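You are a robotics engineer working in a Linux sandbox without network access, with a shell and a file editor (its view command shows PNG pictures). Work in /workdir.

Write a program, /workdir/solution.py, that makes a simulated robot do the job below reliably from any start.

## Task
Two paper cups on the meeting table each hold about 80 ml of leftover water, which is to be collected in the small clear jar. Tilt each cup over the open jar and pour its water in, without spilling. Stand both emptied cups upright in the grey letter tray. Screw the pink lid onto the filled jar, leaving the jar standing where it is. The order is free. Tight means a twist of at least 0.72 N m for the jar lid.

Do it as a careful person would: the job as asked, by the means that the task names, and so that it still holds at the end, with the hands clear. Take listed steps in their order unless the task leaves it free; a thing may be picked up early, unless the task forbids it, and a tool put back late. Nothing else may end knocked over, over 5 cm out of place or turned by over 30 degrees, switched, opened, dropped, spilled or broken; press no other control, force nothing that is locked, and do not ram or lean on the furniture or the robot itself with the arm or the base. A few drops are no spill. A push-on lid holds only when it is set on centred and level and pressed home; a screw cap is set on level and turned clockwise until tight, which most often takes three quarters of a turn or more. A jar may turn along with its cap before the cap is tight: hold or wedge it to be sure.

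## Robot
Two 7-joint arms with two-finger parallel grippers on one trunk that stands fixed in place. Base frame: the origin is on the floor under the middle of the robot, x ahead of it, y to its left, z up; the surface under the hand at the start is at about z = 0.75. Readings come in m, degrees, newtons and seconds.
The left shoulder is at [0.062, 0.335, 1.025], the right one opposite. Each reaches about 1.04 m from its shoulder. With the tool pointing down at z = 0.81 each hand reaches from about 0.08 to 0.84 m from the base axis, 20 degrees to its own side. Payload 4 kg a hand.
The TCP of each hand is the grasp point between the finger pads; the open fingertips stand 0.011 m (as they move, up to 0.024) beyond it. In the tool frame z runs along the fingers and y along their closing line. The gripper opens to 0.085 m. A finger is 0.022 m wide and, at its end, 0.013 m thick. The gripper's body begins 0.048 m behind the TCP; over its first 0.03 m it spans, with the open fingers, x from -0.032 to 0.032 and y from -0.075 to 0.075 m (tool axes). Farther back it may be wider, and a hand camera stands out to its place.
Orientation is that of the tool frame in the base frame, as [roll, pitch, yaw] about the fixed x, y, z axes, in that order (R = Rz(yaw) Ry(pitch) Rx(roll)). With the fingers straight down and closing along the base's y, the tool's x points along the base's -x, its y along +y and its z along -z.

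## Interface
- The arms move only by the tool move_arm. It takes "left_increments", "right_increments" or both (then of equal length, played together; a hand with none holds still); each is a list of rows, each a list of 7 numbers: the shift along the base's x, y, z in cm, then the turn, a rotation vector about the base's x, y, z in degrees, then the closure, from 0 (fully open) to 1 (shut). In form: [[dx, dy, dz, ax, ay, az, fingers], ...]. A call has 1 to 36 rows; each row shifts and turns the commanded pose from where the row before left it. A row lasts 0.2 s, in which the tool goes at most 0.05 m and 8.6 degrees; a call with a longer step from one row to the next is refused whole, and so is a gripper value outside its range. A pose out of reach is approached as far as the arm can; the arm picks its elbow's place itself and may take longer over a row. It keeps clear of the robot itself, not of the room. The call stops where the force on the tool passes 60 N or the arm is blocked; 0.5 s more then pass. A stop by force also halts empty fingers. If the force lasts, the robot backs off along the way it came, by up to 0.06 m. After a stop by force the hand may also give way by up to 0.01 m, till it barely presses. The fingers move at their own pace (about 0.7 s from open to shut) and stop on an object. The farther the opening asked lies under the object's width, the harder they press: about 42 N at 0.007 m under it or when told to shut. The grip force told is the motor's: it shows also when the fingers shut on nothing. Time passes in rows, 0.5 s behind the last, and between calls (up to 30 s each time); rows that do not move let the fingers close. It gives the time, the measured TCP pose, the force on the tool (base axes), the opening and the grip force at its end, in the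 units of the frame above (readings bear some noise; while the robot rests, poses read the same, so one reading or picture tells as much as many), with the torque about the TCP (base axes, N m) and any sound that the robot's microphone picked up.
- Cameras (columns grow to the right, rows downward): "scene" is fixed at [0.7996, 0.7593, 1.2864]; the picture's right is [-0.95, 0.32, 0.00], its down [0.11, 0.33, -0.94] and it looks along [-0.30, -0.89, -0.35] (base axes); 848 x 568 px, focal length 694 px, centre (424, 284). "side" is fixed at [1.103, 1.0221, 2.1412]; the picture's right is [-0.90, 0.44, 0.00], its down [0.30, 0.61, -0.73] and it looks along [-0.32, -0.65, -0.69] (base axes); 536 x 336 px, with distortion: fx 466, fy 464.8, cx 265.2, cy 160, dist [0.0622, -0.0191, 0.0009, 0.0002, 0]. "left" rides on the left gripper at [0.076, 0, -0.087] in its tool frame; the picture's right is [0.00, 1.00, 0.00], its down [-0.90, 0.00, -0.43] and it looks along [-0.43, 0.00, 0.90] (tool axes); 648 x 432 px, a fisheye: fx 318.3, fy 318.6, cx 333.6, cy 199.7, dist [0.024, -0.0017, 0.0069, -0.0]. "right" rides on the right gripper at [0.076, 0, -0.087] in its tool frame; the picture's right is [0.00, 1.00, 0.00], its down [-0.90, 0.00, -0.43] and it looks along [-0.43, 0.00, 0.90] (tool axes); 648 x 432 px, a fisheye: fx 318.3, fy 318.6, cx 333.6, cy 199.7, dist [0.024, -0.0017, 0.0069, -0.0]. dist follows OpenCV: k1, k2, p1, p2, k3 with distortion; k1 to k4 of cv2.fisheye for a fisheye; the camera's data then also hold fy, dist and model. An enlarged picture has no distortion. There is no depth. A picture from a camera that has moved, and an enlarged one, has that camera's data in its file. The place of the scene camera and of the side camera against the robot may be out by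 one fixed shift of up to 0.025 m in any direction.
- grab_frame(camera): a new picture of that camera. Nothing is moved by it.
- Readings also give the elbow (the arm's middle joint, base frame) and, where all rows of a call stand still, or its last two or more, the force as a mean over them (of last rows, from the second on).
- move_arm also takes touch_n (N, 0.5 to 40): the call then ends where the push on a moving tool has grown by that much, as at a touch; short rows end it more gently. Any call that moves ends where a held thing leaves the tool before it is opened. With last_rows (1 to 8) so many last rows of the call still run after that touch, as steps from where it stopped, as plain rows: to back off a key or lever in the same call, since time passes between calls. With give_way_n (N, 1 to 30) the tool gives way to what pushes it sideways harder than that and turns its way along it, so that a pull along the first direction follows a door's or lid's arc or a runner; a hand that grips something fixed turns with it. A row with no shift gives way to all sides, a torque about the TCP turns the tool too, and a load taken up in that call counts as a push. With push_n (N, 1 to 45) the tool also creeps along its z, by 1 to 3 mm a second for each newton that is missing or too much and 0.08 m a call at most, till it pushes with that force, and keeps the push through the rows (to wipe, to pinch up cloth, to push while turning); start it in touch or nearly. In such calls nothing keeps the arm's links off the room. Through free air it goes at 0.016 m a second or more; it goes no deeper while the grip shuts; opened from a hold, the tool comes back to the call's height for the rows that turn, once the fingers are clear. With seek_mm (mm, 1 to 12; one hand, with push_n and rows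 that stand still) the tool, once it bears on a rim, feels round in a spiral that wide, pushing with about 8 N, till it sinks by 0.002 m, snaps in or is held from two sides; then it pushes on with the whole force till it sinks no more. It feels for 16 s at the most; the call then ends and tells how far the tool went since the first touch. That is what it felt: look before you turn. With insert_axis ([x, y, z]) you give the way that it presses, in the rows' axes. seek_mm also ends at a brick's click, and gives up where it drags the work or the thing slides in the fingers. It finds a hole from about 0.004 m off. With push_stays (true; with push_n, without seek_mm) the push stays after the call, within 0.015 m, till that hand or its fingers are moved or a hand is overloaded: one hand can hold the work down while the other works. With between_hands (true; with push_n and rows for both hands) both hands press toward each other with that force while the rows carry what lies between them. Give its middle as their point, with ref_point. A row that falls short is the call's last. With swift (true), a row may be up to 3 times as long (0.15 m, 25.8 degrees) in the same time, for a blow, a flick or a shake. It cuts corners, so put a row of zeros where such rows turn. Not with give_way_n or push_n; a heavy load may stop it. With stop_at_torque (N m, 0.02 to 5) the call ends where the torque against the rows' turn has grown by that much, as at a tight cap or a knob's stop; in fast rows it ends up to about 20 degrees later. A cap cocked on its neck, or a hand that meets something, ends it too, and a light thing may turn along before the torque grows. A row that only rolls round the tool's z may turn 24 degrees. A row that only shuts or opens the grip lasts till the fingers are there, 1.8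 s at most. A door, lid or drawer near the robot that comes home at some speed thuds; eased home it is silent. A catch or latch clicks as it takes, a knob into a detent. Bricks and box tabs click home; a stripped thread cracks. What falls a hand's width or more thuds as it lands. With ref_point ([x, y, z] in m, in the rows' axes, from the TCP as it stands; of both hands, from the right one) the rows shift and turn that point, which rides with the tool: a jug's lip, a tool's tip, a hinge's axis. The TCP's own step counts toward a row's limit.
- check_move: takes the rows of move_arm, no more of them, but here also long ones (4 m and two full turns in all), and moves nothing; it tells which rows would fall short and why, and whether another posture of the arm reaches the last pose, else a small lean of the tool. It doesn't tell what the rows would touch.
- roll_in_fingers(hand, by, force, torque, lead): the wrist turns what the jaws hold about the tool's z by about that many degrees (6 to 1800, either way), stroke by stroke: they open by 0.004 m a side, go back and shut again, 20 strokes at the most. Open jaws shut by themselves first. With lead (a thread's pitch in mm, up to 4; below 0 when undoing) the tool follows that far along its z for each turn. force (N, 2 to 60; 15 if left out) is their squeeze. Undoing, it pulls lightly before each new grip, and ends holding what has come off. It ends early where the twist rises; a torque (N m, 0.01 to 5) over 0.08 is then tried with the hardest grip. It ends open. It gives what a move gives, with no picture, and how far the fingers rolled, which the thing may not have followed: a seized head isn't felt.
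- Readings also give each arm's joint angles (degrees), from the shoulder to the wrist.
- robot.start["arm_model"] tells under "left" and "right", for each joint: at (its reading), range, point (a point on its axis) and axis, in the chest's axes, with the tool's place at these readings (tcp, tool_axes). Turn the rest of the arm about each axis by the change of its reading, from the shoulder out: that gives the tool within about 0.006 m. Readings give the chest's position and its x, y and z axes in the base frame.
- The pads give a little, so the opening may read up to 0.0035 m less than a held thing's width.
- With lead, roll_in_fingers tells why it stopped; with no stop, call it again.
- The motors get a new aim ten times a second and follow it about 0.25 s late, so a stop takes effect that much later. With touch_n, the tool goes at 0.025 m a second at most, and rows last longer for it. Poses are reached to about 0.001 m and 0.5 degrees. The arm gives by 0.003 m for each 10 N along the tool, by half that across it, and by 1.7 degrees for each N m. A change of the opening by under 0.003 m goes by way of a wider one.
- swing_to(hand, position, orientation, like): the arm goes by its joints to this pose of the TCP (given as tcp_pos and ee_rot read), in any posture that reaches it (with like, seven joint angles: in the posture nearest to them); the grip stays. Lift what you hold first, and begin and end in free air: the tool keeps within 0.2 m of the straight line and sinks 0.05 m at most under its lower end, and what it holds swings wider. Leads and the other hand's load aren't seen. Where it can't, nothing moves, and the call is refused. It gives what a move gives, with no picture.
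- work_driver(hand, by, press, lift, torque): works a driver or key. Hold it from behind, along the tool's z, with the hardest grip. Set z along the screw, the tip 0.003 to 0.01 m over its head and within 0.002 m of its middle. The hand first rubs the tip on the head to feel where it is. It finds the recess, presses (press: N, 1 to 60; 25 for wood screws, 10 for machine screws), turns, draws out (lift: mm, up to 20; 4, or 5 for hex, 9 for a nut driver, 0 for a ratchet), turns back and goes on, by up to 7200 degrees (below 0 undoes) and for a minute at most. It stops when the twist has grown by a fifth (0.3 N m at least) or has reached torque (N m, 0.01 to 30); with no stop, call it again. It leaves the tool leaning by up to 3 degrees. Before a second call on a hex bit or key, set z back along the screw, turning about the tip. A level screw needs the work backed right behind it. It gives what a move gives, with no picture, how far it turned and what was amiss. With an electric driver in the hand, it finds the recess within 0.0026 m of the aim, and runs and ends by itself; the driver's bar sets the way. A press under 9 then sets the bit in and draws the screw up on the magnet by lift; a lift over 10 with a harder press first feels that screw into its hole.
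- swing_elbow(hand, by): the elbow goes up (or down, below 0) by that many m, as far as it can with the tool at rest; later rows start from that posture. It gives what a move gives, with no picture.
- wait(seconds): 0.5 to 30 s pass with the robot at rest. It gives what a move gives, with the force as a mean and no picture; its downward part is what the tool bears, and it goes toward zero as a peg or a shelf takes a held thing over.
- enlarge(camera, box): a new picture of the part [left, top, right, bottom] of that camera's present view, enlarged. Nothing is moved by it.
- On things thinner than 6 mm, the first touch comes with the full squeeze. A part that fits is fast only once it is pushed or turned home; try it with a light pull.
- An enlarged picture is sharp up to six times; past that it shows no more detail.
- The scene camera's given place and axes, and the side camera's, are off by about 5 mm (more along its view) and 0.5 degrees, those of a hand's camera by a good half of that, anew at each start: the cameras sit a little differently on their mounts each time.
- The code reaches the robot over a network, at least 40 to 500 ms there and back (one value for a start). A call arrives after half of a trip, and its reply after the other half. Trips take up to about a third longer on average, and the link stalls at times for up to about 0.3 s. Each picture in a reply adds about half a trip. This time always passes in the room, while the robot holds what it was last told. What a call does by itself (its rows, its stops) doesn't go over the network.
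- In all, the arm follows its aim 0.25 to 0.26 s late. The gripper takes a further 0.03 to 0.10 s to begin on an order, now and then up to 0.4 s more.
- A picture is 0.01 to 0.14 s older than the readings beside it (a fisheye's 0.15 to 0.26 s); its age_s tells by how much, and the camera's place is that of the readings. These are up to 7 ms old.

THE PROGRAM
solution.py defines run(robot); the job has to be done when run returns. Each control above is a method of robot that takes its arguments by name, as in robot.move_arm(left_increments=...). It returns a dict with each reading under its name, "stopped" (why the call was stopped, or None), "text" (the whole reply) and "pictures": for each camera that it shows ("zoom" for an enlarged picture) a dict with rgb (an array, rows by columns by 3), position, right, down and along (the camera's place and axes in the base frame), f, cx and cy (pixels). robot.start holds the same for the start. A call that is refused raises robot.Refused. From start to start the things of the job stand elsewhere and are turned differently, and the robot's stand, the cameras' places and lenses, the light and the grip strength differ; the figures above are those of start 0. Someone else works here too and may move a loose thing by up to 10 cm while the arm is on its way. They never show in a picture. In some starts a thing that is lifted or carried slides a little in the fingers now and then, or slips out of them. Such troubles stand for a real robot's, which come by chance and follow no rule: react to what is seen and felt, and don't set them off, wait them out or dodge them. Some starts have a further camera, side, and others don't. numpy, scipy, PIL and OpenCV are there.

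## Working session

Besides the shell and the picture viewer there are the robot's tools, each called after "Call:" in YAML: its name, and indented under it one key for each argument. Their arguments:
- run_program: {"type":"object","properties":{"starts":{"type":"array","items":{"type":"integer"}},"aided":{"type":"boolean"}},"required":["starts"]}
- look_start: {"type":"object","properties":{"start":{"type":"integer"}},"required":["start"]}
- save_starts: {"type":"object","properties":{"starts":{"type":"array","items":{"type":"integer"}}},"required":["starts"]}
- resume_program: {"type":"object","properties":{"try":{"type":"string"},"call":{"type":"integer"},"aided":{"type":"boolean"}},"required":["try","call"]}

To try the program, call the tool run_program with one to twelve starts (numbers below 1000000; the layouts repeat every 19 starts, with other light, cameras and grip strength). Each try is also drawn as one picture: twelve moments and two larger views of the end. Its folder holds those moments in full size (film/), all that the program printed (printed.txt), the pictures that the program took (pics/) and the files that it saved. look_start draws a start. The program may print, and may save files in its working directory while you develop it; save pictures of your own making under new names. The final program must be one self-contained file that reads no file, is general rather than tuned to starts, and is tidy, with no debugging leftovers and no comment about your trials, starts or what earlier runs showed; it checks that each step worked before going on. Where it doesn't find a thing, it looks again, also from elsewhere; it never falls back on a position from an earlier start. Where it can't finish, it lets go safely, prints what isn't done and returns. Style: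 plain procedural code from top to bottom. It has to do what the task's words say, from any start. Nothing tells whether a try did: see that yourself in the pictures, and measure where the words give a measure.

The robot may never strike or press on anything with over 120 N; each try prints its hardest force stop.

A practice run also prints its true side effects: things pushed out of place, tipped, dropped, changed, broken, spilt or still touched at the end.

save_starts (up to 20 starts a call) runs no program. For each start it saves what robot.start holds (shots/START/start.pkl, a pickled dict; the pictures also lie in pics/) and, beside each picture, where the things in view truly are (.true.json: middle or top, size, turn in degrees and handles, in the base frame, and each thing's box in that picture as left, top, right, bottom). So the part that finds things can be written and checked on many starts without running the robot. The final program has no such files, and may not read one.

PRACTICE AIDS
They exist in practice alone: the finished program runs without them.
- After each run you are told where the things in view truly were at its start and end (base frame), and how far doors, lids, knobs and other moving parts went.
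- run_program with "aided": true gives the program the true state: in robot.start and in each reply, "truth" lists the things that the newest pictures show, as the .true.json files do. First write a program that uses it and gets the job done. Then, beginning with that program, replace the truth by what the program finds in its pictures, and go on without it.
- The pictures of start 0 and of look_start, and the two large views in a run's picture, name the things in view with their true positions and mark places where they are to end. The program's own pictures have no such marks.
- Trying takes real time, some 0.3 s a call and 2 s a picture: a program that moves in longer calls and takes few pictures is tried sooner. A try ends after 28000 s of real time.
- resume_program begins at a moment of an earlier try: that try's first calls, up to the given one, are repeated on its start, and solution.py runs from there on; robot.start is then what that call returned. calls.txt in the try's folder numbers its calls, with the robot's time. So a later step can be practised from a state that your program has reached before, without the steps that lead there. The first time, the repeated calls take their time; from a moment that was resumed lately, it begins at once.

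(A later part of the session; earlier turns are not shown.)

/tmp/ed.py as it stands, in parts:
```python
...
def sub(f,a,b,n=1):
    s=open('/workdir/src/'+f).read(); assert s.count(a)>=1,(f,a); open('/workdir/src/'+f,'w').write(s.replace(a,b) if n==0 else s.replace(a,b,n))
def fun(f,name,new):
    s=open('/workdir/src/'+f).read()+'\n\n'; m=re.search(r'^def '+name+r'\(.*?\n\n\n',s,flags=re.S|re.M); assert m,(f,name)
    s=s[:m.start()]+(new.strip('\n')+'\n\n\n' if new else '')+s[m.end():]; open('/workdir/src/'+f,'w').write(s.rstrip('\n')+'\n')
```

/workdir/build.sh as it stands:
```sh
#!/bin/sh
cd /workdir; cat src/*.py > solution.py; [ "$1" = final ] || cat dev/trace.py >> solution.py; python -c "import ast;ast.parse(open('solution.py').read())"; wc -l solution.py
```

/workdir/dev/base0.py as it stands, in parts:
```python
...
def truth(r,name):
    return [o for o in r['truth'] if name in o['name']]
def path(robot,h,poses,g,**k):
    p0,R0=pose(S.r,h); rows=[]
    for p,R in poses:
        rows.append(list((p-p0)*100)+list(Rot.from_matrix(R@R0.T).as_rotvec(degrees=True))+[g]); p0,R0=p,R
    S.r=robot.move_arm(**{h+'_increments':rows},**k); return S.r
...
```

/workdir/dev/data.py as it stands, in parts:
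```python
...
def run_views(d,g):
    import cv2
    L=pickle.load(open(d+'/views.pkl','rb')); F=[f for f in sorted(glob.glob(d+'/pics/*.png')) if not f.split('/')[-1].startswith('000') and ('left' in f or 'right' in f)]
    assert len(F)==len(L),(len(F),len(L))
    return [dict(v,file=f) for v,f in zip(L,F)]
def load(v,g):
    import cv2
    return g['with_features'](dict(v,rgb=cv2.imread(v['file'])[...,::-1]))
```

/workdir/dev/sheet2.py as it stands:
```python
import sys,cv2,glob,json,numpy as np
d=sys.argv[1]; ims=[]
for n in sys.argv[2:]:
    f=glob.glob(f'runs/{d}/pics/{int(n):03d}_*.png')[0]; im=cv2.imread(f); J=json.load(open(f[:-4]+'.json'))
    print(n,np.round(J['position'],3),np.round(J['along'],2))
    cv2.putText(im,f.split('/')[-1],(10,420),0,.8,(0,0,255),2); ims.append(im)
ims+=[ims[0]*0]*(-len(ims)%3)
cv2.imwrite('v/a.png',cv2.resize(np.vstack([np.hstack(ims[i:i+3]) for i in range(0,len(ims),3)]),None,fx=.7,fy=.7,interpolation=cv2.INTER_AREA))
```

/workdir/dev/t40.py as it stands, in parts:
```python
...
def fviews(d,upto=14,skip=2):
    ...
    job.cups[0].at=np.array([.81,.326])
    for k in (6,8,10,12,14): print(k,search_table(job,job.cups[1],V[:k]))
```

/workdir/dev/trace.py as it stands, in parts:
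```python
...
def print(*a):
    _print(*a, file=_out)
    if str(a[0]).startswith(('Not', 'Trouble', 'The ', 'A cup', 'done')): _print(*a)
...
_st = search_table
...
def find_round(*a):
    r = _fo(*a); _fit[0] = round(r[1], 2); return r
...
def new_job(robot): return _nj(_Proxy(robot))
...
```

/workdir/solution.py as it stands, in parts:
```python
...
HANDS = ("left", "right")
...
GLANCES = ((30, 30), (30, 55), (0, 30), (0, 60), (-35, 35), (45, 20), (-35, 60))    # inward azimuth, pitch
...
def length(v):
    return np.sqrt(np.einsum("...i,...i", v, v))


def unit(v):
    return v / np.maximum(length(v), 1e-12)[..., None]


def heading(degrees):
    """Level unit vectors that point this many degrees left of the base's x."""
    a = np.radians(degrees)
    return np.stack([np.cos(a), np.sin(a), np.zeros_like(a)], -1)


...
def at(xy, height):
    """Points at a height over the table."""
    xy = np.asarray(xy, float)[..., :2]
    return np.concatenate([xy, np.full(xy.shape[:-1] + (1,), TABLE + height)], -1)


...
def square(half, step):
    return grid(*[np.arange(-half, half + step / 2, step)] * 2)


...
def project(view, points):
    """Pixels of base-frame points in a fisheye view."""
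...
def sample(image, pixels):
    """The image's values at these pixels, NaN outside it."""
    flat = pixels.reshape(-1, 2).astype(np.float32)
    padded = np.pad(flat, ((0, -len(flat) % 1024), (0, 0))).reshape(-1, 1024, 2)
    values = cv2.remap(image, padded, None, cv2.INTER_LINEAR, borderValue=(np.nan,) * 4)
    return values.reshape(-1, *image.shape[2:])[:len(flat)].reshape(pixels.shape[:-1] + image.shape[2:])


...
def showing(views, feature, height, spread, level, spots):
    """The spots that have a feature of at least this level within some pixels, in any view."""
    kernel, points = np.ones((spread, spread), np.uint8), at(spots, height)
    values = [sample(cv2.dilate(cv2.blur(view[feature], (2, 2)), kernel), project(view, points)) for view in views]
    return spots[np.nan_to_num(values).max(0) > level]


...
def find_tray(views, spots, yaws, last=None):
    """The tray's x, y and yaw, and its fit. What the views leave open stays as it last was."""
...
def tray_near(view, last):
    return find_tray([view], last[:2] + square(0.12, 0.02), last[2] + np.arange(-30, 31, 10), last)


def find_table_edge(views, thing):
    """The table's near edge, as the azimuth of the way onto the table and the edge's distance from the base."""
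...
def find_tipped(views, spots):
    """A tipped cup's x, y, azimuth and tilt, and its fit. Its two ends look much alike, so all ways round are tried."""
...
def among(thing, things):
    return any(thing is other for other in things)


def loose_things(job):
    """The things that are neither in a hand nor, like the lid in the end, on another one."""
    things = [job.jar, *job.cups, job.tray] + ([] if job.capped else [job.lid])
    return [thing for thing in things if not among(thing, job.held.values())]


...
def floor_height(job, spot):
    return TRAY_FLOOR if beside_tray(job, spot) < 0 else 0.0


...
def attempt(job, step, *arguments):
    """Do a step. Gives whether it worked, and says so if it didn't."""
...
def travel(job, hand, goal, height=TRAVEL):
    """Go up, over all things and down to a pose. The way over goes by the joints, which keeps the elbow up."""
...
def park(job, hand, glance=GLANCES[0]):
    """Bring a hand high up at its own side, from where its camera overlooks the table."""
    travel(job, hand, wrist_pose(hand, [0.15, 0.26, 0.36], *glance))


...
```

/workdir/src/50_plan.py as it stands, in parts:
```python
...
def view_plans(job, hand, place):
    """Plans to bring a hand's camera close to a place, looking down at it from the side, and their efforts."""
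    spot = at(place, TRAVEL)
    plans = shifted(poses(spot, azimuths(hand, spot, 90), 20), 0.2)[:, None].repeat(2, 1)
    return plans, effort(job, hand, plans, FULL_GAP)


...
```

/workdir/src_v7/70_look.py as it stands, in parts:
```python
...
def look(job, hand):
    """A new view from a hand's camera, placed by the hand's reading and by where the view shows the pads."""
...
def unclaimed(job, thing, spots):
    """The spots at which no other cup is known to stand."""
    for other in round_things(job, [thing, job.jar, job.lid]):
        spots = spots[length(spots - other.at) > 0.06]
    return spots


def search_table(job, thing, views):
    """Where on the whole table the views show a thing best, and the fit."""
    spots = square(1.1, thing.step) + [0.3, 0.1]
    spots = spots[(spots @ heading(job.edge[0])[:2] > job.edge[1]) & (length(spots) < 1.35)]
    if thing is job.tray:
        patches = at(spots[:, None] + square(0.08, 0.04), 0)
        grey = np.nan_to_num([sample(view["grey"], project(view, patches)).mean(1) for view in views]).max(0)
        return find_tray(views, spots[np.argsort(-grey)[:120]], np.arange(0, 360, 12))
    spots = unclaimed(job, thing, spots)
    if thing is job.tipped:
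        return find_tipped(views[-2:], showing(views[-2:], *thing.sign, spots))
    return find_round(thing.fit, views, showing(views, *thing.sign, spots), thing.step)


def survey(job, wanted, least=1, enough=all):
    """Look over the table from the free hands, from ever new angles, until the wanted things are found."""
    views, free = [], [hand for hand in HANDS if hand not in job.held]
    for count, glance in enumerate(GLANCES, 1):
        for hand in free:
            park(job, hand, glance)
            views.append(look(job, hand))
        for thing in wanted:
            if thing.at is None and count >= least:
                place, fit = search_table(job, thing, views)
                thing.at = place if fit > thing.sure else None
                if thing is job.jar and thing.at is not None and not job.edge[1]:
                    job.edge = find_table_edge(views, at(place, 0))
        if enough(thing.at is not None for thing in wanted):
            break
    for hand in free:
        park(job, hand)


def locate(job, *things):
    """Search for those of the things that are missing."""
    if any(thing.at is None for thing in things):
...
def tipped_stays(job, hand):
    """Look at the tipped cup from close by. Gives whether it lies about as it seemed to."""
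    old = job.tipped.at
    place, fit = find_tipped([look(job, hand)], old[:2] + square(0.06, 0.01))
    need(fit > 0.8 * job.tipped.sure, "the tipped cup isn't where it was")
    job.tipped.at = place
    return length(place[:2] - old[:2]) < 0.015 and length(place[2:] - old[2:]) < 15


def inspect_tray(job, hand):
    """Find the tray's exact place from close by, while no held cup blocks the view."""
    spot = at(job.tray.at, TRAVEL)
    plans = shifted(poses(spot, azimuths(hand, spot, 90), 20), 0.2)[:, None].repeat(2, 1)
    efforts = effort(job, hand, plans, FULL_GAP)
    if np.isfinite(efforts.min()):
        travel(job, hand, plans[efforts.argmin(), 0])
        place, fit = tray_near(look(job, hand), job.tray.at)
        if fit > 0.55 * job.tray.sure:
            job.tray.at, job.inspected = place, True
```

```bash
cd /workdir && python - <<'E'
import sys
sys.path[:0]=['dev']
from ed import *
fun('70_look.py','search_table','''
def search_table(job, thing, views, besides):
    """Where on the whole table, besides some places, the views show a thing best, and the fit."""
    spots = square(1.1, thing.step) + [0.3, 0.1]
    spots = spots[(spots @ heading(job.edge[0])[:2] > job.edge[1]) & (length(spots) < 1.35)]
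    for place in besides:
        spots = spots[length(spots - place[:2]) > 0.1]
    if thing is job.tray:
        patches = at(spots[:, None] + square(0.08, 0.04), 0)
        grey = np.nan_to_num([sample(view["grey"], project(view, patches)).mean(1) for view in views]).max(0)
        return find_tray(views, spots[np.argsort(-grey)[:120]], np.arange(0, 360, 12))
    spots = unclaimed(job, thing, spots)
    if thing is job.tipped:
        return find_tipped(views, showing(views, *thing.sign, spots))
    return find_round(thing.fit, views, showing(views, *thing.sign, spots), thing.step)


def search(job, thing, views):
    """Note a thing's place if the views show it clearly. The first thing found also shows which edge is the table's."""
    place, fit = search_table(job, thing, views, [])
    if fit > thing.sure:
        thing.at = place
        if not job.edge[1]:
            job.edge = find_table_edge(views, at(place, 0))


def close_view(job, hand, place):
    """A view of a place from close by, or None if the hand doesn't get there."""
    plans, efforts = view_plans(job, hand, place)
    if not np.isfinite(efforts.min()):
        return None
    travel(job, hand, plans[efforts.argmin(), 0])
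    return look(job, hand)


def search_closely(job, thing, views):
    """Look from close by at the places where the views most nearly show a thing."""
    places = []
    while thing.at is None and len(places) < 3:
        places.append(search_table(job, thing, views, places)[0])
        hand = min(HANDS, key=lambda hand: view_plans(job, hand, places[-1])[1].min())
        view = close_view(job, hand, places[-1])
        if view:
            search(job, thing, [view])
            park(job, hand)
''')
fun('70_look.py','survey','''
def survey(job, wanted, least=1, enough=all):
    """Look over the table from the free hands, from ever new angles and then from close by, for the wanted things."""
    def missing():
        return [] if enough(thing.at is not None for thing in wanted) else [t for t in wanted if t.at is None]

    views, free = [], [hand for hand in HANDS if hand not in job.held]
    for count, glance in enumerate(GLANCES, 1):
        for hand in free:
            park(job, hand, glance)
            views.append(look(job, hand))
        for thing in missing() if count >= least else []:
            search(job, thing, views[-2:] if thing is job.tipped else views)
        if not missing():
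            break
    for hand in free:
        park(job, hand)
    for thing in wanted:
        if among(thing, missing()) and not job.held:
            search_closely(job, thing, views)
''')
fun('70_look.py','inspect_tray','''
def inspect_tray(job, hand):
    """Find the tray's exact place from close by, while no held cup blocks the view."""
    view = close_view(job, hand, job.tray.at)
    if view:
        place, fit = tray_near(view, job.tray.at)
        if fit > 0.55 * job.tray.sure:
            job.tray.at, job.inspected = place, True
''')
s=open('dev/trace.py').read()
s=s.replace("def search_table(job, thing, views):\n    r = _st(job, thing, views); print('search', thing.name, r[0].round(3), round(r[1], 2)); return r","def search_table(job, thing, views, b):\n    t0 = _tm.process_time(); r = _st(job, thing, views, b); print('search', thing.name, len(views), len(b), r[0].round(3), round(r[1], 2), 'cpu %.1f' % (_tm.process_time() - t0)); return r")
open('dev/trace.py','w').write(s)
E
./build.sh final; awk 'length>120' solution.py
cat > dev/t42.py <<'E'
import sys; sys.path[:0]=['dev','.']
from t40 import *
V=fviews('runs/035_start224')
job=new_job(SimpleNamespace(start=None)); job.edge=(45,.5); job.cups[0].at=np.array([.81,.326])
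for t in (job.cups[1],job.tipped,job.jar,job.lid,job.tray):
    P=[]
    for i in range(3):
        t0=time.process_time(); r=search_table(job,t,V,P); P.append(r[0]); print(t.name,r,time.process_time()-t0)
E
python dev/t42.py
```

```text
1503 solution.py
cup (array([0.263, 0.54 ]), np.float64(0.46069831175701914)) 1.1790406620000002
cup (array([ 1.204, -0.461]), np.float64(0.3298240611792591)) 1.0662433369999995
cup (array([ 0.766, -0.088]), np.float64(0.33948109401127474)) 0.7358528409999998
tipped cup (array([   0.253,    0.529, -142.297,   59.839]), np.float64(0.37038029671954603)) 13.579505985
tipped cup (array([   0.293,    0.423, -141.509,   77.231]), np.float64(0.39893201851252463)) 11.526962932
tipped cup (array([  0.677,   0.018, -51.458,  31.439]), np.float64(0.3564157556259871)) 11.225860306000001
jar (array([0.543, 0.362]), np.float64(0.8031234815807735)) 0.3229641249999986
jar (array([0.432, 0.462]), np.float64(0.16374625431716378)) 0.279482993000002
jar (array([0.442, 0.327]), np.float64(0.11356902005217849)) 0.251898808
lid (array([0.439, 0.438]), np.float64(0.8695526522394214)) 0.48378101499999815
lid (array([0.566, 0.466]), np.float64(0.30297803039606774)) 0.37225403499999743
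lid (array([0.575, 0.309]), np.float64(0.2133344033928421)) 0.3342609999999979
tray (array([  0.582,   0.87 , 198.847]), np.float64(0.7008803752154421)) 3.9990713329999963
tray (array([  0.627,   0.752, 201.102]), np.float64(0.3310873303562555)) 4.347572486000004
tray (array([  0.541,   0.999, 197.115]), np.float64(0.2994512225562017)) 4.722470538000003
```

```bash
cd /workdir && ./build.sh && cat >> solution.py <<'E'

_search = search
def search(job, thing, views):
    if len(views) == 1: _search(job, thing, views)
    elif thing is job.jar and not job.edge[1]: _search(job, thing, views); thing.at = None
def run(robot):
    job = new_job(robot)
    attempt(job, begin)
    print('The places', [(t.name, t.at is not None and t.at.round(3).tolist()) for t in loose_things(job)], job.edge.round(2))
E
```

```text
1589 solution.py
```

Call:
run_program:
  starts: [224,225,208,209,214,217]
  aided: true

```text
start 224: the program ran to its end; ended at 215 s after 73 calls; force stops 0; side effects: none; picture: runs/036_start224/film.png
truly, at the start (base frame, m): paper cup middle [0.262, 0.533, 0.806], turned -123.0 degrees; plastic jar middle [0.543, 0.362, 0.796], turned -60.0 degrees; letter tray top [0.585, 0.866, 0.754], turned -162.0 degrees; paper cup middle [0.81, 0.326, 0.806], turned -16.0 degrees; jar lid middle [0.438, 0.438, 0.757], turned -45.0 degrees
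truly, at the end (base frame, m): paper cup middle [0.262, 0.533, 0.806], turned -123.0 degrees; plastic jar middle [0.543, 0.362, 0.796], turned -60.0 degrees; letter tray top [0.585, 0.866, 0.754], turned -162.0 degrees; paper cup middle [0.81, 0.326, 0.806], turned -16.0 degrees
truly, parts that move: cable box lid turns from 0 (shut) to 105 (open) degrees: -0 at the start, -0 to -0 on the way, -0 at the end
The places [('jar', [0.543, 0.364]), ('cup', [0.811, 0.327]), ('cup', [0.261, 0.535]), ('tray', [0.58, 0.879, 198.398]), ('lid', [0.438, 0.44])] [44.91  0.5 ]

start 225: the program ran to its end; ended at 216 s after 75 calls; force stops 0; side effects: none; picture: runs/036_start225/film.png
truly, at the start (base frame, m): paper cup middle [0.378, 0.82, 0.806], turned -28.0 degrees; plastic jar middle [0.512, 0.324, 0.796], turned -26.0 degrees; letter tray top [0.611, 0.583, 0.754], turned 51.0 degrees; paper cup middle [0.835, 0.329, 0.806], turned 91.0 degrees
truly, at the end (base frame, m): paper cup middle [0.378, 0.82, 0.806], turned -28.0 degrees; plastic jar middle [0.512, 0.324, 0.796], turned -26.0 degrees; letter tray top [0.611, 0.583, 0.754], turned 51.0 degrees; paper cup middle [0.835, 0.329, 0.806], turned 91.0 degrees
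The places [('jar', [0.512, 0.326]), ('cup', [0.836, 0.329]), ('cup', [0.379, 0.82]), ('tray', [0.613, 0.582, 50.696]), ('lid', [0.439, 0.44])] [44.95  0.5 ]

start 208: the program ran to its end; ended at 241 s after 88 calls; force stops 0; side effects: none; picture: runs/036_start208/film.png
truly, at the start (base frame, m): paper cup middle [0.384, 0.012, 0.806], turned 64.0 degrees; plastic jar middle [0.503, 0.018, 0.796], turned 93.0 degrees; letter tray top [0.834, 0.028, 0.754], turned 114.0 degrees; paper cup middle [0.591, -0.41, 0.806], turned -60.0 degrees; jar lid middle [0.42, -0.15, 0.757], turned -90.0 degrees
truly, at the end (base frame, m): paper cup middle [0.384, 0.012, 0.806], turned 64.0 degrees; plastic jar middle [0.503, 0.018, 0.796], turned 93.0 degrees; letter tray top [0.834, 0.028, 0.754], turned 114.0 degrees; paper cup middle [0.591, -0.41, 0.806], turned -60.0 degrees
truly, parts that move: cable box lid turns from 0 (shut) to 105 (open) degrees: -0 at the start, -0 to -0 on the way, -0 at the end; shavings drawer slides from 0 (shut) to 55 (open) mm: 0 at the start, 0 to 0 on the way, 0 at the end
The places [('jar', [0.502, 0.019]), ('cup', False), ('cup', [0.592, -0.411]), ('tray', [0.843, 0.033, 114.353]), ('lid', [0.42, -0.153])] [0.  0.3]

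start 209: the program ran to its end; ended at 197 s after 69 calls; force stops 0; side effects: none; picture: runs/036_start209/film.png
truly, at the start (base frame, m): paper cup middle [0.311, 0.008, 0.806], turned 15.0 degrees; plastic jar middle [0.496, 0.013, 0.796], turned 171.0 degrees; letter tray top [0.865, -0.218, 0.754], turned 168.0 degrees; paper cup middle [0.407, -0.276, 0.806], turned -12.0 degrees; jar lid middle [0.32, -0.15, 0.757], turned -90.0 degrees
truly, at the end (base frame, m): paper cup middle [0.311, 0.008, 0.806], turned 15.0 degrees; plastic jar middle [0.496, 0.013, 0.796], turned 171.0 degrees; letter tray top [0.865, -0.218, 0.754], turned 168.0 degrees; paper cup middle [0.407, -0.276, 0.806], turned -12.0 degrees
truly, parts that move: cable box lid turns from 0 (shut) to 105 (open) degrees: -0 at the start, -0 to -0 on the way, -0 at the end
The places [('jar', [0.495, 0.016]), ('cup', [0.406, -0.277]), ('cup', [0.309, 0.01]), ('tray', [0.865, -0.215, 167.698]), ('lid', [0.319, -0.152])] [0.09 0.2 ]

start 214: the program ran to its end; ended at 182 s after 69 calls; force stops 0; side effects: none; picture: runs/036_start214/film.png
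truly, at the start (base frame, m): paper cup middle [0.887, 0.24, 0.806], turned -132.0 degrees; plastic jar middle [0.801, -0.172, 0.796], turned 102.0 degrees; letter tray top [1.084, -0.12, 0.754], turned -74.0 degrees; paper cup middle [0.695, -0.345, 0.806], turned -6.0 degrees
truly, at the end (base frame, m): paper cup middle [0.887, 0.24, 0.806], turned -132.0 degrees; plastic jar middle [0.801, -0.172, 0.796], turned 102.0 degrees; letter tray top [1.084, -0.12, 0.754], turned -74.0 degrees; paper cup middle [0.695, -0.345, 0.806], turned -6.0 degrees
truly, parts that move: cable box lid turns from 0 (shut) to 105 (open) degrees: -0 at the start, -0 to -0 on the way, -0 at the end
The places [('jar', [0.802, -0.173]), ('cup', [0.696, -0.347]), ('cup', [0.89, 0.241]), ('tray', [1.085, -0.119, 285.681]), ('lid', [0.67, -0.101])] [-0.2   0.55]

start 217: the program ran to its end; ended at 173 s after 71 calls; force stops 0; side effects: none; picture: runs/036_start217/film.png
truly, at the start (base frame, m): paper cup middle [0.604, 0.142, 0.806], turned -137.0 degrees; plastic jar middle [0.466, -0.259, 0.796], turned -59.0 degrees; letter tray top [0.907, -0.326, 0.754], turned -146.0 degrees; paper cup middle [0.411, -0.474, 0.806], turned -165.0 degrees; jar lid middle [0.37, -0.2, 0.757], turned -90.0 degrees
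truly, at the end (base frame, m): paper cup middle [0.604, 0.142, 0.806], turned -137.0 degrees; plastic jar middle [0.466, -0.259, 0.796], turned -59.0 degrees; letter tray top [0.907, -0.326, 0.754], turned -146.0 degrees; paper cup middle [0.411, -0.474, 0.806], turned -165.0 degrees
truly, parts that move: cable box lid turns from 0 (shut) to 105 (open) degrees: -0 at the start, -0 to -0 on the way, -0 at the end; shavings drawer slides from 0 (shut) to 55 (open) mm: 0 at the start, 0 to 0 on the way, 0 at the end
The places [('jar', [0.466, -0.263]), ('cup', [0.606, 0.144]), ('cup', [0.413, -0.477]), ('tray', [0.908, -0.325, 214.487]), ('lid', [0.37, -0.203])] [0.   0.25]
```

```bash
cd /workdir && cat runs/036_start208/trace.txt | cut -c1-150; grep -h "^search cup 1 " runs/036*/trace.txt; grep -h -E "STOP|odd|refused" runs/036*/trace.txt; ls runs/036_start208/pics/*.png | tail -9
```

```text
search jar 6 0 [0.502 0.017] 0.75 cpu 0.2
search jar 14 0 [0.502 0.017] 0.75 cpu 0.5
search jar 1 0 [0.502 0.019] 0.93 cpu 0.1
search lid 14 0 [ 0.419 -0.147] 0.88 cpu 0.9
search lid 1 0 [ 0.42  -0.153] 0.93 cpu 0.0
search cup 14 0 [0.383 0.011] 0.72 cpu 3.2
search cup 1 0 [1.015 0.587] 0.35 cpu 0.2
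search cup 14 1 [ 0.591 -0.408] 0.79 cpu 3.1
search cup 1 0 [ 0.294 -0.651] 0.47 cpu 0.1
search cup 14 2 [0.415 1.112] 0.4 cpu 3.0
search cup 1 0 [0.45  1.119] 0.49 cpu 0.2
search cup 14 0 [0.383 0.011] 0.72 cpu 3.3
search cup 1 0 [1.018 0.598] 0.34 cpu 0.2
search cup 14 1 [ 0.591 -0.408] 0.79 cpu 3.0
search cup 1 0 [ 0.592 -0.411] 0.81 cpu 0.2
search tray 14 0 [  0.84    0.026 114.6  ] 0.62 cpu 10.2
search tray 1 0 [  0.843   0.033 114.353] 0.72 cpu 0.9
241.1 survey done
found [('jar', array([0.502, 0.019])), ('cup', False), ('cup', array([ 0.592, -0.411])), ('tray', array([  0.843,   0.033, 114.353])), ('lid', array([
The places [('jar', [0.502, 0.019]), ('cup', False), ('cup', [0.592, -0.411]), ('tray', [0.843, 0.033, 114.353]), ('lid', [0.42, -0.153])] [0.  0.3]
search cup 1 0 [1.015 0.587] 0.35 cpu 0.2
search cup 1 0 [ 0.294 -0.651] 0.47 cpu 0.1
search cup 1 0 [0.45  1.119] 0.49 cpu 0.2
search cup 1 0 [1.018 0.598] 0.34 cpu 0.2
search cup 1 0 [ 0.592 -0.411] 0.81 cpu 0.2
search cup 1 0 [ 0.406 -0.277] 0.77 cpu 0.1
search cup 1 0 [0.309 0.01 ] 0.77 cpu 0.2
search cup 1 0 [ 0.696 -0.347] 0.8 cpu 0.1
search cup 1 0 [0.89  0.241] 0.78 cpu 0.1
search cup 1 0 [0.606 0.144] 0.8 cpu 0.2
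search cup 1 0 [ 0.413 -0.477] 0.81 cpu 0.1
search cup 1 0 [0.811 0.327] 0.79 cpu 0.1
search cup 1 0 [0.261 0.535] 0.78 cpu 0.1
search cup 1 0 [0.836 0.329] 0.81 cpu 0.1
search cup 1 0 [0.379 0.82 ] 0.81 cpu 0.1
runs/036_start208/pics/053_right.png
runs/036_start208/pics/063_right.png
runs/036_start208/pics/069_left.png
runs/036_start208/pics/076_right.png
runs/036_start208/pics/084_left.png
runs/036_start208/pics/094_left.png
runs/036_start208/pics/102_right.png
runs/036_start208/pics/109_left.png
runs/036_start208/pics/116_right.png
```

```bash
cd /workdir && python dev/sheet2.py 036_start208 69 76 84 94 102 109; grep -E " 0 rows" runs/036_start208/moves.txt | tail -32 | cut -c1-150
```

```text
69 [0.443 0.108 1.07 ] [-0.07 -0.7  -0.71]
76 [ 0.405 -0.243  1.073] [-0.06  0.7  -0.71]
84 [ 0.421 -0.216  1.07 ] [ 0.47 -0.53 -0.71]
94 [0.385 0.858 1.07 ] [ 0.08  0.7  -0.71]
102 [ 0.405 -0.243  1.072] [-0.06  0.7  -0.71]
109 [ 0.42  -0.216  1.07 ] [ 0.47 -0.52 -0.71]
113.6 left 0 rows [0.4932, 0.2637, 1.1001] elbow [0.1522, 0.3919, 1.431] [-30.1, 15.4, 1.2, 113.8, 111.9, -77.5, -52.5] F [0.3, -0.2, 0.8] 0.0851 0.1 
115.7 left 0 rows [0.4376, 0.0521, 0.9699] elbow [0.3179, 0.3434, 1.3522] [-2.6, 38.3, -1.2, 114.2, 106.0, -74.9, -28.3] F [-0.9, -0.6, -0.2] 0.0851 0
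118.0 left 0 rows [0.4939, 0.2641, 1.1005] elbow [0.154, 0.3892, 1.4289] [-30.2, 15.4, 1.0, 113.5, 112.1, -77.5, -52.6] F [0.6, 0.7, 0.0] 0.0851 0.0 [
120.3 left 0 rows [0.4442, 0.4613, 1.2302] elbow [0.052, 0.3295, 1.447] [-53.1, -0.5, 7.1, 101.6, 119.7, -84.8, -80.1] F [-0.6, -0.6, 0.5] 0.0851 0.0 
125.9 right 0 rows [0.4537, -0.3112, 1.1] elbow [0.1384, -0.4038, 1.429] [-40.7, 15.0, 0.7, 114.8, 117.5, -84.3, -48.6] F [0.8, -0.2, -0.4] 0.0853 0.0
128.0 right 0 rows [0.4013, -0.1875, 0.97] elbow [0.2953, -0.4322, 1.3593] [-22.3, 37.7, -0.4, 116.2, 122.7, -83.0, -23.6] F [-0.8, -0.8, -0.7] 0.0853
130.6 right 0 rows [0.4535, -0.3121, 1.1] elbow [0.1357, -0.4015, 1.4297] [-40.5, 14.9, 1.0, 114.7, 117.7, -84.4, -48.7] F [0.3, -0.2, -0.5] 0.0853 0.
133.0 right 0 rows [0.4439, -0.4611, 1.2307] elbow [0.0532, -0.3312, 1.444] [-53.4, -0.6, 6.8, 101.6, 119.7, -84.8, -80.2] F [0.0, -0.3, -0.2] 0.0853 
138.7 left 0 rows [0.6075, 0.2861, 1.1436] elbow [0.1262, 0.3627, 1.4427] [-22.2, 10.1, -2.2, 109.7, 101.3, -49.0, -72.7] F [-0.7, 1.4, 0.2] 0.0851 0.
142.3 left 0 rows [0.6307, 0.0054, 1.0567] elbow [0.2228, 0.2753, 1.408] [20.5, 23.9, 0.5, 113.2, 44.6, -30.0, -31.3] F [-0.6, -0.3, 0.1] 0.0851 0.0 [
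146.3 left 0 rows [0.4583, -0.2574, 0.9697] elbow [0.1939, 0.0987, 1.3487] [60.5, 39.8, -0.5, 111.0, -17.9, -42.1, 9.5] F [0.4, 0.0, -0.4] 0.0851 0.0 
150.7 left 0 rows [0.6309, 0.0062, 1.0571] elbow [0.222, 0.2802, 1.41] [19.4, 24.0, -0.4, 113.1, 45.3, -30.1, -31.9] F [0.3, -0.6, 0.9] 0.0851 0.0 []
154.3 left 0 rows [0.6079, 0.2867, 1.1431] elbow [0.1294, 0.3567, 1.4378] [-16.9, 10.0, 4.3, 110.1, 99.9, -50.4, -71.7] F [-0.8, -0.8, -0.3] 0.0851 0.
156.9 left 0 rows [0.4435, 0.4611, 1.2305] elbow [0.0533, 0.3312, 1.4439] [-49.4, -0.9, 10.9, 101.9, 119.7, -84.6, -80.3] F [0.8, 0.1, -0.1] 0.0851 0.
162.9 left 0 rows [0.5314, 0.6493, 1.1433] elbow [0.0996, 0.3878, 1.4383] [-50.8, 9.7, 5.1, 110.4, 96.4, -42.5, -73.3] F [0.8, 0.5, 1.2] 0.0851 0.1 []
168.2 left 0 rows [0.5052, 0.8249, 1.0566] elbow [0.1645, 0.463, 1.4085] [-49.9, 23.8, 0.4, 113.8, 11.0, -24.9, -8.4] F [0.7, 0.6, -0.6] 0.0851 0.0 []
172.0 left 0 rows [0.3923, 0.9134, 0.9697] elbow [0.2474, 0.5185, 1.3497] [-44.3, 39.4, 0.6, 111.7, -50.7, -49.0, 22.9] F [-0.2, -0.6, 0.1] 0.0851 0.2
176.3 left 0 rows [0.505, 0.825, 1.0564] elbow [0.1607, 0.4647, 1.412] [-51.0, 23.7, -1.5, 113.7, 7.6, -24.2, -4.8] F [0.0, 0.3, 0.1] 0.0851 0.0 []
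181.6 left 0 rows [0.5315, 0.6488, 1.144] elbow [0.0959, 0.3914, 1.4394] [-55.2, 9.6, -0.3, 110.4, 97.2, -41.1, -74.0] F [0.7, -0.8, -0.9] 0.0851 0.0 
184.5 left 0 rows [0.4439, 0.4606, 1.2301] elbow [0.0526, 0.33, 1.4487] [-58.0, -0.6, 2.3, 101.7, 119.5, -84.7, -80.2] F [0.3, -0.1, -0.3] 0.0851 0.0 
190.4 right 0 rows [0.454, -0.3115, 1.1004] elbow [0.1355, -0.4056, 1.4296] [-40.6, 15.0, 0.7, 114.4, 117.8, -84.4, -48.9] F [0.1, 0.2, -0.2] 0.0853 0
192.5 right 0 rows [0.4011, -0.1876, 0.9699] elbow [0.2968, -0.4336, 1.3603] [-22.4, 37.6, -0.5, 116.2, 122.7, -82.9, -23.4] F [0.8, 0.2, 0.5] 0.0853 
195.1 right 0 rows [0.4539, -0.3117, 1.1005] elbow [0.1405, -0.4043, 1.4336] [-39.9, 14.9, 1.5, 114.4, 117.7, -84.5, -48.6] F [0.7, 0.0, 0.1] 0.0853 0
197.5 right 0 rows [0.4436, -0.4611, 1.2303] elbow [0.0525, -0.3289, 1.4496] [-53.8, -0.5, 6.6, 101.4, 119.8, -85.0, -80.3] F [0.0, 0.5, 0.9] 0.0853 0
203.1 left 0 rows [0.608, 0.286, 1.143] elbow [0.1261, 0.3594, 1.436] [-20.5, 10.0, -0.2, 110.0, 100.6, -49.1, -71.9] F [-0.1, 0.4, 0.6] 0.0851 0.1 []
206.7 left 0 rows [0.6306, 0.0061, 1.0565] elbow [0.2209, 0.2739, 1.4085] [20.2, 23.9, 0.3, 113.2, 44.8, -29.9, -31.9] F [-0.1, -0.4, 0.7] 0.0851 0.1 
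210.7 left 0 rows [0.458, -0.2577, 0.9697] elbow [0.1942, 0.0982, 1.35] [61.6, 39.6, 0.9, 110.9, -17.8, -41.5, 8.7] F [0.4, 0.1, 0.3] 0.0851 0.1 []
215.1 left 0 rows [0.6314, 0.0058, 1.0571] elbow [0.2201, 0.2771, 1.4105] [19.6, 23.9, -0.6, 113.1, 44.5, -29.4, -31.0] F [-1.3, -1.0, 0.4] 0.0851 0.1
218.7 left 0 rows [0.6073, 0.2863, 1.1436] elbow [0.1282, 0.3547, 1.4388] [-17.4, 10.0, 3.6, 109.9, 100.5, -50.3, -72.3] F [-0.5, 0.3, 0.3] 0.0851 0.2
221.3 left 0 rows [0.4435, 0.4612, 1.2303] elbow [0.0528, 0.3303, 1.4485] [-43.1, -1.1, 17.1, 102.2, 119.7, -84.3, -80.1] F [-0.3, 0.4, 0.6] 0.0851 0.
235.7 right 0 rows [0.6936, -0.1102, 0.9692] elbow [0.3285, -0.3304, 1.3477] [1.0, 39.7, -2.4, 111.2, 52.6, -48.7, -22.9] F [0.2, 0.6, -1.4] 0.0853 0.
241.1 right 0 rows [0.4437, -0.4609, 1.2301] elbow [0.0514, -0.3312, 1.4462] [-53.1, -0.5, 7.3, 101.8, 119.5, -84.9, -79.9] F [-0.7, -0.1, -1.2] 0.085
```

View /workdir/v/a.png

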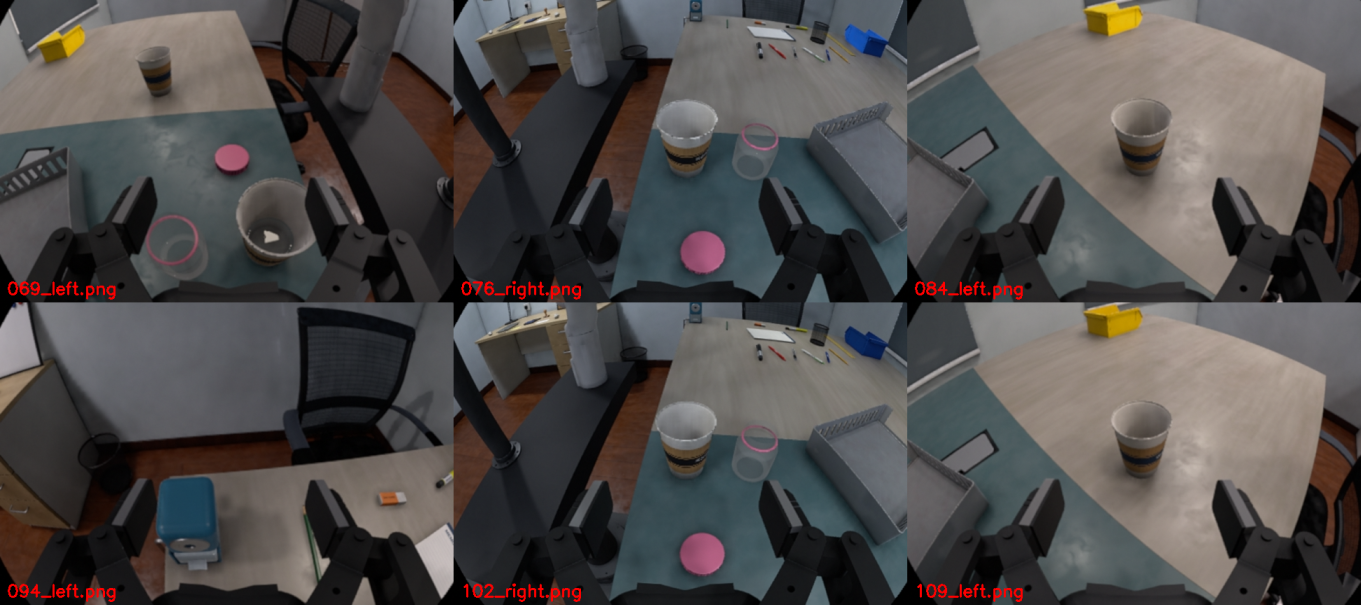

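```bash
cd /workdir && cat > dev/t43.py <<'E'
import sys; sys.path[:0]=['dev','.']
from t40 import *
L=run_views('runs/036_start208',G)
job=new_job(SimpleNamespace(start=None)); job.edge=(0,.3)
for v in L:
    n=int(v['file'].split('/')[-1][:3])
    if n in (76,84,102,109):
        v=load(v,G); p=np.array([.384,.012] if n in (76,102) else [.591,-.41])
        spots=p+square(.12,.007); S=showing([v],*job.cups[0].sign,spots)
        print(n,len(S),'nearest kept',length(S-p).min() if len(S) else None,find_round(cup_fit,[v],S,.007),find_round(cup_fit,[v],p+.003+square(.12,.006),.006))
        allS=showing([v],*job.cups[0].sign,square(1.1,.007)+[.3,.1]); print('   whole',len(allS),'median dist',np.median(length(at(allS,0)-v['position'])))
E
python dev/t43.py
```

```text
76 395 nearest kept 0.0014142135623729393 (array([0.383, 0.013]), np.float64(0.7886833012552441)) (array([0.383, 0.013]), np.float64(0.7972033435017497))
   whole 9246 median dist 1.1149439128975265
84 93 nearest kept 0.0014142135623729393 (array([ 0.593, -0.412]), np.float64(0.8094731341500636)) (array([ 0.593, -0.412]), np.float64(0.810182831074527))
   whole 2855 median dist 0.9620959428564413
102 377 nearest kept 0.0014142135623729393 (array([0.382, 0.015]), np.float64(0.8081068194442367)) (array([0.382, 0.015]), np.float64(0.8166873065454098))
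   whole 9120 median dist 1.1220021198451613
109 91 nearest kept 0.0014142135623729393 (array([ 0.592, -0.411]), np.float64(0.8123077187786094)) (array([ 0.592, -0.411]), np.float64(0.8128023257557623))
   whole 2847 median dist 0.9622704745795745
```

```bash
cd /workdir && python - <<'E'
import sys
sys.path[:0]=['dev']
from ed import *
fun('40_find.py','tray_near','')
fun('70_look.py','search','''
def search_near(job, thing, view, last):
    """Where round a place a view shows a thing best, and the fit."""
    if thing is job.tray:
        return find_tray([view], last[:2] + square(0.12, 0.02), last[2] + np.arange(-30, 31, 10), last)
    if thing is job.tipped:
        return find_tipped([view], last[:2] + square(0.06, 0.01))
    spots = unclaimed(job, thing, last + square(0.12, 0.006))
    return find_round(thing.fit, [view], spots, 0.006, floor_height(job, last))
''')
fun('70_look.py','search_closely','''
def search_closely(job, thing, views):
    """Look from close by at the places where the views most nearly show a thing."""
    places = []
    while thing.at is None and len(places) < 3:
        places.append(search_table(job, thing, views, places)[0])
        hand = min(HANDS, key=lambda hand: view_plans(job, hand, places[-1])[1].min())
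        view = close_view(job, hand, places[-1])
        if view:
            place, fit = search_near(job, thing, view, places[-1])
            thing.at = place if fit > thing.sure + 0.1 else None
            park(job, hand)
''')
sub('70_look.py','''            search(job, thing, views[-2:] if thing is job.tipped else views)
''','''            place, fit = search_table(job, thing, views[-2:] if thing is job.tipped else views)
            thing.at = place if fit > thing.sure else None
            if thing.at is not None and not job.edge[1]:
                job.edge = find_table_edge(views, at(place, 0))
''')
sub('70_look.py','def search_table(job, thing, views, besides):','def search_table(job, thing, views, besides=()):')
sub('70_look.py','''    if thing is job.tray:
        place, fit = tray_near(view, thing.at)
    else:
        spots = unclaimed(job, thing, thing.at + square(0.12, 0.006))
        place, fit = find_round(thing.fit, [view], spots, 0.006, floor_height(job, thing.at))
''','''    place, fit = search_near(job, thing, view, thing.at)
''')
sub('70_look.py','find_tipped([look(job, hand)], old[:2] + square(0.06, 0.01))','search_near(job, job.tipped, look(job, hand), old)')
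sub('70_look.py','tray_near(view, job.tray.at)','search_near(job, job.tray, view, job.tray.at)')
s=open('dev/trace.py').read()
s=s.replace("def search_table(job, thing, views, b):","def search_table(job, thing, views, b=()):")
open('dev/trace.py','w').write(s)
E
./build.sh final; awk 'length>120' solution.py; grep -n tray_near solution.py; cat src/70_look.py
cat > dev/t44.py <<'E'
import sys; sys.path[:0]=['dev','.']
from t40 import *
# fits of the local search on close views, true and false
for d in sorted(glob.glob('runs/036*')):
    n=int(d.split('start')[1]); T=truth(n); L=run_views(d,G)[16:]
    job=new_job(SimpleNamespace(start=None))
    for v in L:
        v=load(v,G); p=(v['tcp']+.2*unit(v['axes'][:,2]*[1,1,0]))[:2]; s=f"{n} {v['file'][-14:]} {p}"
        for t,tr in ((job.cups[0],T['cups']),(job.jar,T['jar']),(job.lid,T['lid'])):
            q,f=search_near(job,t,v,p); s+=f" {t.name} {f:.2f}{'*' if length(np.atleast_2d(tr)-q).min()<.015 else ' '}"
        q,f=search_near(job,job.tipped,v,np.r_[p,0,0]); s+=f' tipped {f:.2f}'
        q,f=search_near(job,job.tray,v,np.r_[p,T['tray'][2]]); s+=f" tray {f:.2f}{'*' if length(q[:2]-T['tray'][:2])<.03 else ' '}"
        print(s)
E
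python dev/t44.py
```

```text
1500 solution.py


# ---------------------------------------------------------------- looking

def look(job, hand):
    """A new view from a hand's camera, placed by the hand's reading and by where the view shows the pads."""
    view = with_features(job.robot.grab_frame(camera=hand)["pictures"][hand])
    if job.gap[hand] == FULL_GAP and job.mount[hand][1] < 0.55:
        job.mount[hand] = max(job.mount[hand], camera_place(view), key=lambda found: found[1])
    tcp, axes = measured(job, hand)
    view.update(tcp=tcp, axes=axes, position=tcp + axes @ job.mount[hand][0])
    if among(job.held.get(hand), job.cups):
        middle, axis = upright_hold() @ axes.T
        outline = project(view, oval(tcp + middle, axis, axes[:, 1], CUP_RIM + 0.004, 0))
        cv2.fillConvexPoly(view["grey"], cv2.convexHull(outline.astype(np.int32)), np.nan)
    return view


def unclaimed(job, thing, spots):
    """The spots at which no other cup is known to stand."""
    for other in round_things(job, [thing, job.jar, job.lid]):
        spots = spots[length(spots - other.at) > 0.06]
    return spots


def search_table(job, thing, views, besides=()):
    """Where on the whole table, besides some places, the views show a thing best, and the fit."""
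    spots = square(1.1, thing.step) + [0.3, 0.1]
    spots = spots[(spots @ heading(job.edge[0])[:2] > job.edge[1]) & (length(spots) < 1.35)]
    for place in besides:
        spots = spots[length(spots - place[:2]) > 0.1]
    if thing is job.tray:
        patches = at(spots[:, None] + square(0.08, 0.04), 0)
        grey = np.nan_to_num([sample(view["grey"], project(view, patches)).mean(1) for view in views]).max(0)
        return find_tray(views, spots[np.argsort(-grey)[:120]], np.arange(0, 360, 12))
    spots = unclaimed(job, thing, spots)
    if thing is job.tipped:
        return find_tipped(views, showing(views, *thing.sign, spots))
    return find_round(thing.fit, views, showing(views, *thing.sign, spots), thing.step)


def search_near(job, thing, view, last):
    """Where round a place a view shows a thing best, and the fit."""
    if thing is job.tray:
        return find_tray([view], last[:2] + square(0.12, 0.02), last[2] + np.arange(-30, 31, 10), last)
    if thing is job.tipped:
        return find_tipped([view], last[:2] + square(0.06, 0.01))
    spots = unclaimed(job, thing, last + square(0.12, 0.006))
    return find_round(thing.fit, [view], spots, 0.006, floor_height(job, last))


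def close_view(job, hand, place):
    """A view of a place from close by, or None if the hand doesn't get there."""
    plans, efforts = view_plans(job, hand, place)
    if not np.isfinite(efforts.min()):
        return None
    travel(job, hand, plans[efforts.argmin(), 0])
    return look(job, hand)


def search_closely(job, thing, views):
    """Look from close by at the places where the views most nearly show a thing."""
    places = []
    while thing.at is None and len(places) < 3:
        places.append(search_table(job, thing, views, places)[0])
        hand = min(HANDS, key=lambda hand: view_plans(job, hand, places[-1])[1].min())
        view = close_view(job, hand, places[-1])
        if view:
            place, fit = search_near(job, thing, view, places[-1])
            thing.at = place if fit > thing.sure + 0.1 else None
            park(job, hand)


def survey(job, wanted, least=1, enough=all):
    """Look over the table from the free hands, from ever new angles and then from close by, for the wanted things."""
    def missing():
        return [] if enough(thing.at is not None for thing in wanted) else [t for t in wanted if t.at is None]

    views, free = [], [hand for hand in HANDS if hand not in job.held]
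    for count, glance in enumerate(GLANCES, 1):
        for hand in free:
            park(job, hand, glance)
            views.append(look(job, hand))
        for thing in missing() if count >= least else []:
            place, fit = search_table(job, thing, views[-2:] if thing is job.tipped else views)
            thing.at = place if fit > thing.sure else None
            if thing.at is not None and not job.edge[1]:
                job.edge = find_table_edge(views, at(place, 0))
        if not missing():
            break
    for hand in free:
        park(job, hand)
    for thing in wanted:
        if among(thing, missing()) and not job.held:
            search_closely(job, thing, views)


def locate(job, *things):
    """Search for those of the things that are missing."""
    if any(thing.at is None for thing in things):
        survey(job, things)
    for thing in things:
        need(thing.at is not None, f"the {thing.name} is nowhere to be seen")


def track(job, thing, view):
    """Look for a thing round its last place and bring that up to date. Gives whether the view shows it."""
    place, fit = search_near(job, thing, view, thing.at)
    moved, near = length((place - thing.at)[:2]) > 0.025, length(at(place, 0) - view["position"]) < 0.45
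    seen = fit > thing.sure * (1 if moved else 0.55)
    if seen and (moved or near and thing is not job.tray):
        thing.at = place
        job.inspected &= thing is not job.tray
    return seen


def as_planned(job, hand, *targets):
    """Look at all things again, and search for a target that is gone. Gives whether nothing has moved."""
    things = [thing for thing in loose_things(job) if thing.at is not None]
    before = [thing.at for thing in things]
    own, other = look(job, hand), look(job, OTHER[hand])
    unseen = [thing for thing in things if not (track(job, thing, own) or track(job, thing, other))]
    gone = [thing for thing in unseen if among(thing, targets)]
    for thing in gone:
        thing.at = None
    locate(job, *gone)
    return not gone and all(length((thing.at - old)[:2]) < (0.012 if among(thing, targets) else 0.025)
                            for thing, old in zip(things, before))


def stays(job, hand, thing):
    """Look at a thing from close by. Gives whether it is still about where it was."""
    old = thing.at
    return track(job, thing, look(job, hand)) and length(thing.at - old) < 0.012


def tipped_stays(job, hand):
    """Look at the tipped cup from close by. Gives whether it lies about as it seemed to."""
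    old = job.tipped.at
    place, fit = search_near(job, job.tipped, look(job, hand), old)
    need(fit > 0.8 * job.tipped.sure, "the tipped cup isn't where it was")
    job.tipped.at = place
    return length(place[:2] - old[:2]) < 0.015 and length(place[2:] - old[2:]) < 15


def inspect_tray(job, hand):
    """Find the tray's exact place from close by, while no held cup blocks the view."""
    view = close_view(job, hand, job.tray.at)
    if view:
        place, fit = search_near(job, job.tray, view, job.tray.at)
        if fit > 0.55 * job.tray.sure:
            job.tray.at, job.inspected = place, True
208 /063_right.png [0.502 0.018] cup 0.84* jar 0.94* lid 0.16  tipped 0.26 tray 0.18 
208 s/069_left.png [ 0.419 -0.147] cup 0.34  jar 0.18  lid 0.93* tipped 0.22 tray 0.29 
208 /076_right.png [0.383 0.012] cup 0.80* jar 0.90* lid 0.29  tipped 0.40 tray 0.17 
208 s/084_left.png [ 0.591 -0.407] cup 0.81* jar 0.15  lid 0.28  tipped 0.38 tray 0.23 
208 s/094_left.png [0.415 1.112] cup 0.48  jar 0.27  lid 0.25  tipped 0.50 tray 0.12 
208 /102_right.png [0.383 0.012] cup 0.82* jar 0.91* lid 0.27  tipped 0.39 tray 0.17 
208 s/109_left.png [ 0.591 -0.407] cup 0.81* jar 0.07  lid 0.28  tipped 0.38 tray 0.24 
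208 /116_right.png [0.84  0.026] cup 0.16  jar 0.06  lid 0.09  tipped 0.15 tray 0.71*
209 /063_right.png [0.497 0.022] cup 0.23  jar 0.94* lid 0.17  tipped 0.28 tray 0.16 
209 s/069_left.png [ 0.32  -0.145] cup 0.30  jar 0.20  lid 0.93* tipped 0.32 tray 0.23 
209 s/076_left.png [ 0.409 -0.273] cup 0.77* jar 0.21  lid 0.64* tipped 0.31 tray 0.17 
209 /082_right.png [0.311 0.015] cup 0.79* jar 0.31  lid 0.28  tipped 0.39 tray 0.28 
209 s/089_left.png [ 0.87  -0.199] cup 0.17  jar 0.14  lid 0.10  tipped 0.17 tray 0.63*
214 s/063_left.png [ 0.805 -0.17 ] cup 0.23  jar 0.92* lid 0.93* tipped 0.35 tray 0.30 
214 s/069_left.png [ 0.673 -0.101] cup 0.19  jar 0.78* lid 0.90* tipped 0.22 tray 0.17 
214 s/076_left.png [ 0.697 -0.348] cup 0.81* jar 0.18  lid 0.28  tipped 0.38 tray 0.24 
214 /083_right.png [0.891 0.24 ] cup 0.78* jar 0.27  lid 0.28  tipped 0.28 tray 0.10 
214 /090_right.png [ 1.092 -0.118] cup 0.18  jar 0.05  lid 0.09  tipped 0.16 tray 0.71*
217 s/063_left.png [ 0.466 -0.26 ] cup 0.25  jar 0.91* lid 0.94* tipped 0.32 tray 0.16 
217 s/069_left.png [ 0.371 -0.202] cup 0.32  jar 0.82* lid 0.92* tipped 0.28 tray 0.22 
217 /076_right.png [0.605 0.145] cup 0.80* jar 0.27  lid 0.27  tipped 0.27 tray 0.26 
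217 s/083_left.png [ 0.415 -0.484] cup 0.81* jar 0.26  lid 0.30  tipped 0.32 tray 0.20 
217 s/091_left.png [ 0.907 -0.326] cup 0.15  jar 0.10  lid 0.12  tipped 0.16 tray 0.82*
224 /063_right.png [0.543 0.362] cup 0.24  jar 0.96* lid 0.93* tipped 0.26 tray 0.25 
224 /070_right.png [0.438 0.439] cup 0.28  jar 0.82* lid 0.95* tipped 0.22 tray 0.17 
224 /077_right.png [0.81  0.327] cup 0.79* jar 0.24  lid 0.26  tipped 0.40 tray 0.22 
224 /085_right.png [0.263 0.538] cup 0.79* jar 0.34  lid 0.27  tipped 0.33 tray 0.16 
224 s/095_left.png [0.584 0.87 ] cup 0.24  jar 0.12  lid 0.11  tipped 0.20 tray 0.75*
225 /063_right.png [0.511 0.327] cup 0.26  jar 0.97* lid 0.92* tipped 0.32 tray 0.20 
225 /070_right.png [0.436 0.441] cup 0.35  jar 0.75* lid 0.95* tipped 0.23 tray 0.35 
225 /077_right.png [0.833 0.332] cup 0.81* jar 0.07  lid 0.27  tipped 0.39 tray 0.21 
225 /086_right.png [0.375 0.82 ] cup 0.81* jar 0.27  lid 0.26  tipped 0.34 tray 0.16 
225 /096_right.png [0.609 0.584] cup 0.20  jar 0.11  lid 0.11  tipped 0.21 tray 0.66*
```

```bash
cd /workdir && python - <<'E'
import sys
sys.path[:0]=['dev']
from ed import *
fun('70_look.py','survey','''
def survey(job, wanted, least=1, enough=all):
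    """Look over the table from the free hands, from ever new angles and then from close by, for the wanted things."""
    views, free = [], [hand for hand in HANDS if hand not in job.held]
    for count, glance in enumerate(GLANCES, 1):
        for hand in free:
            park(job, hand, glance)
            views.append(look(job, hand))
        for thing in wanted:
            if thing.at is None and count >= least:
                place, fit = search_table(job, thing, views[-2:] if thing is job.tipped else views)
                thing.at = place if fit > thing.sure else None
                if thing.at is not None and not job.edge[1]:
                    job.edge = find_table_edge(views, at(place, 0))
        if enough(thing.at is not None for thing in wanted):
            break
    for hand in free:
        park(job, hand)
    for thing in wanted:
        if not job.held and not enough(other.at is not None for other in wanted):
            search_closely(job, thing, views)
''')
sub('70_look.py','"""Look from close by at the places where the views most nearly show a thing."""','"""Look from close by at the places where the views most nearly show a missing thing."""')
E
./build.sh; grep -h "^search" runs/0[12]*/trace.txt runs/03[0-3]*/trace.txt | awk '{print $2, $NF}' | awk '$2>0.4' | sort | awk '{b=int($2*20)/20; c[$1" "b]++} END{for(k in c) print k, c[k]}' | sort | column -c 160
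```

```text
1584 solution.pybash: column: command not found
```

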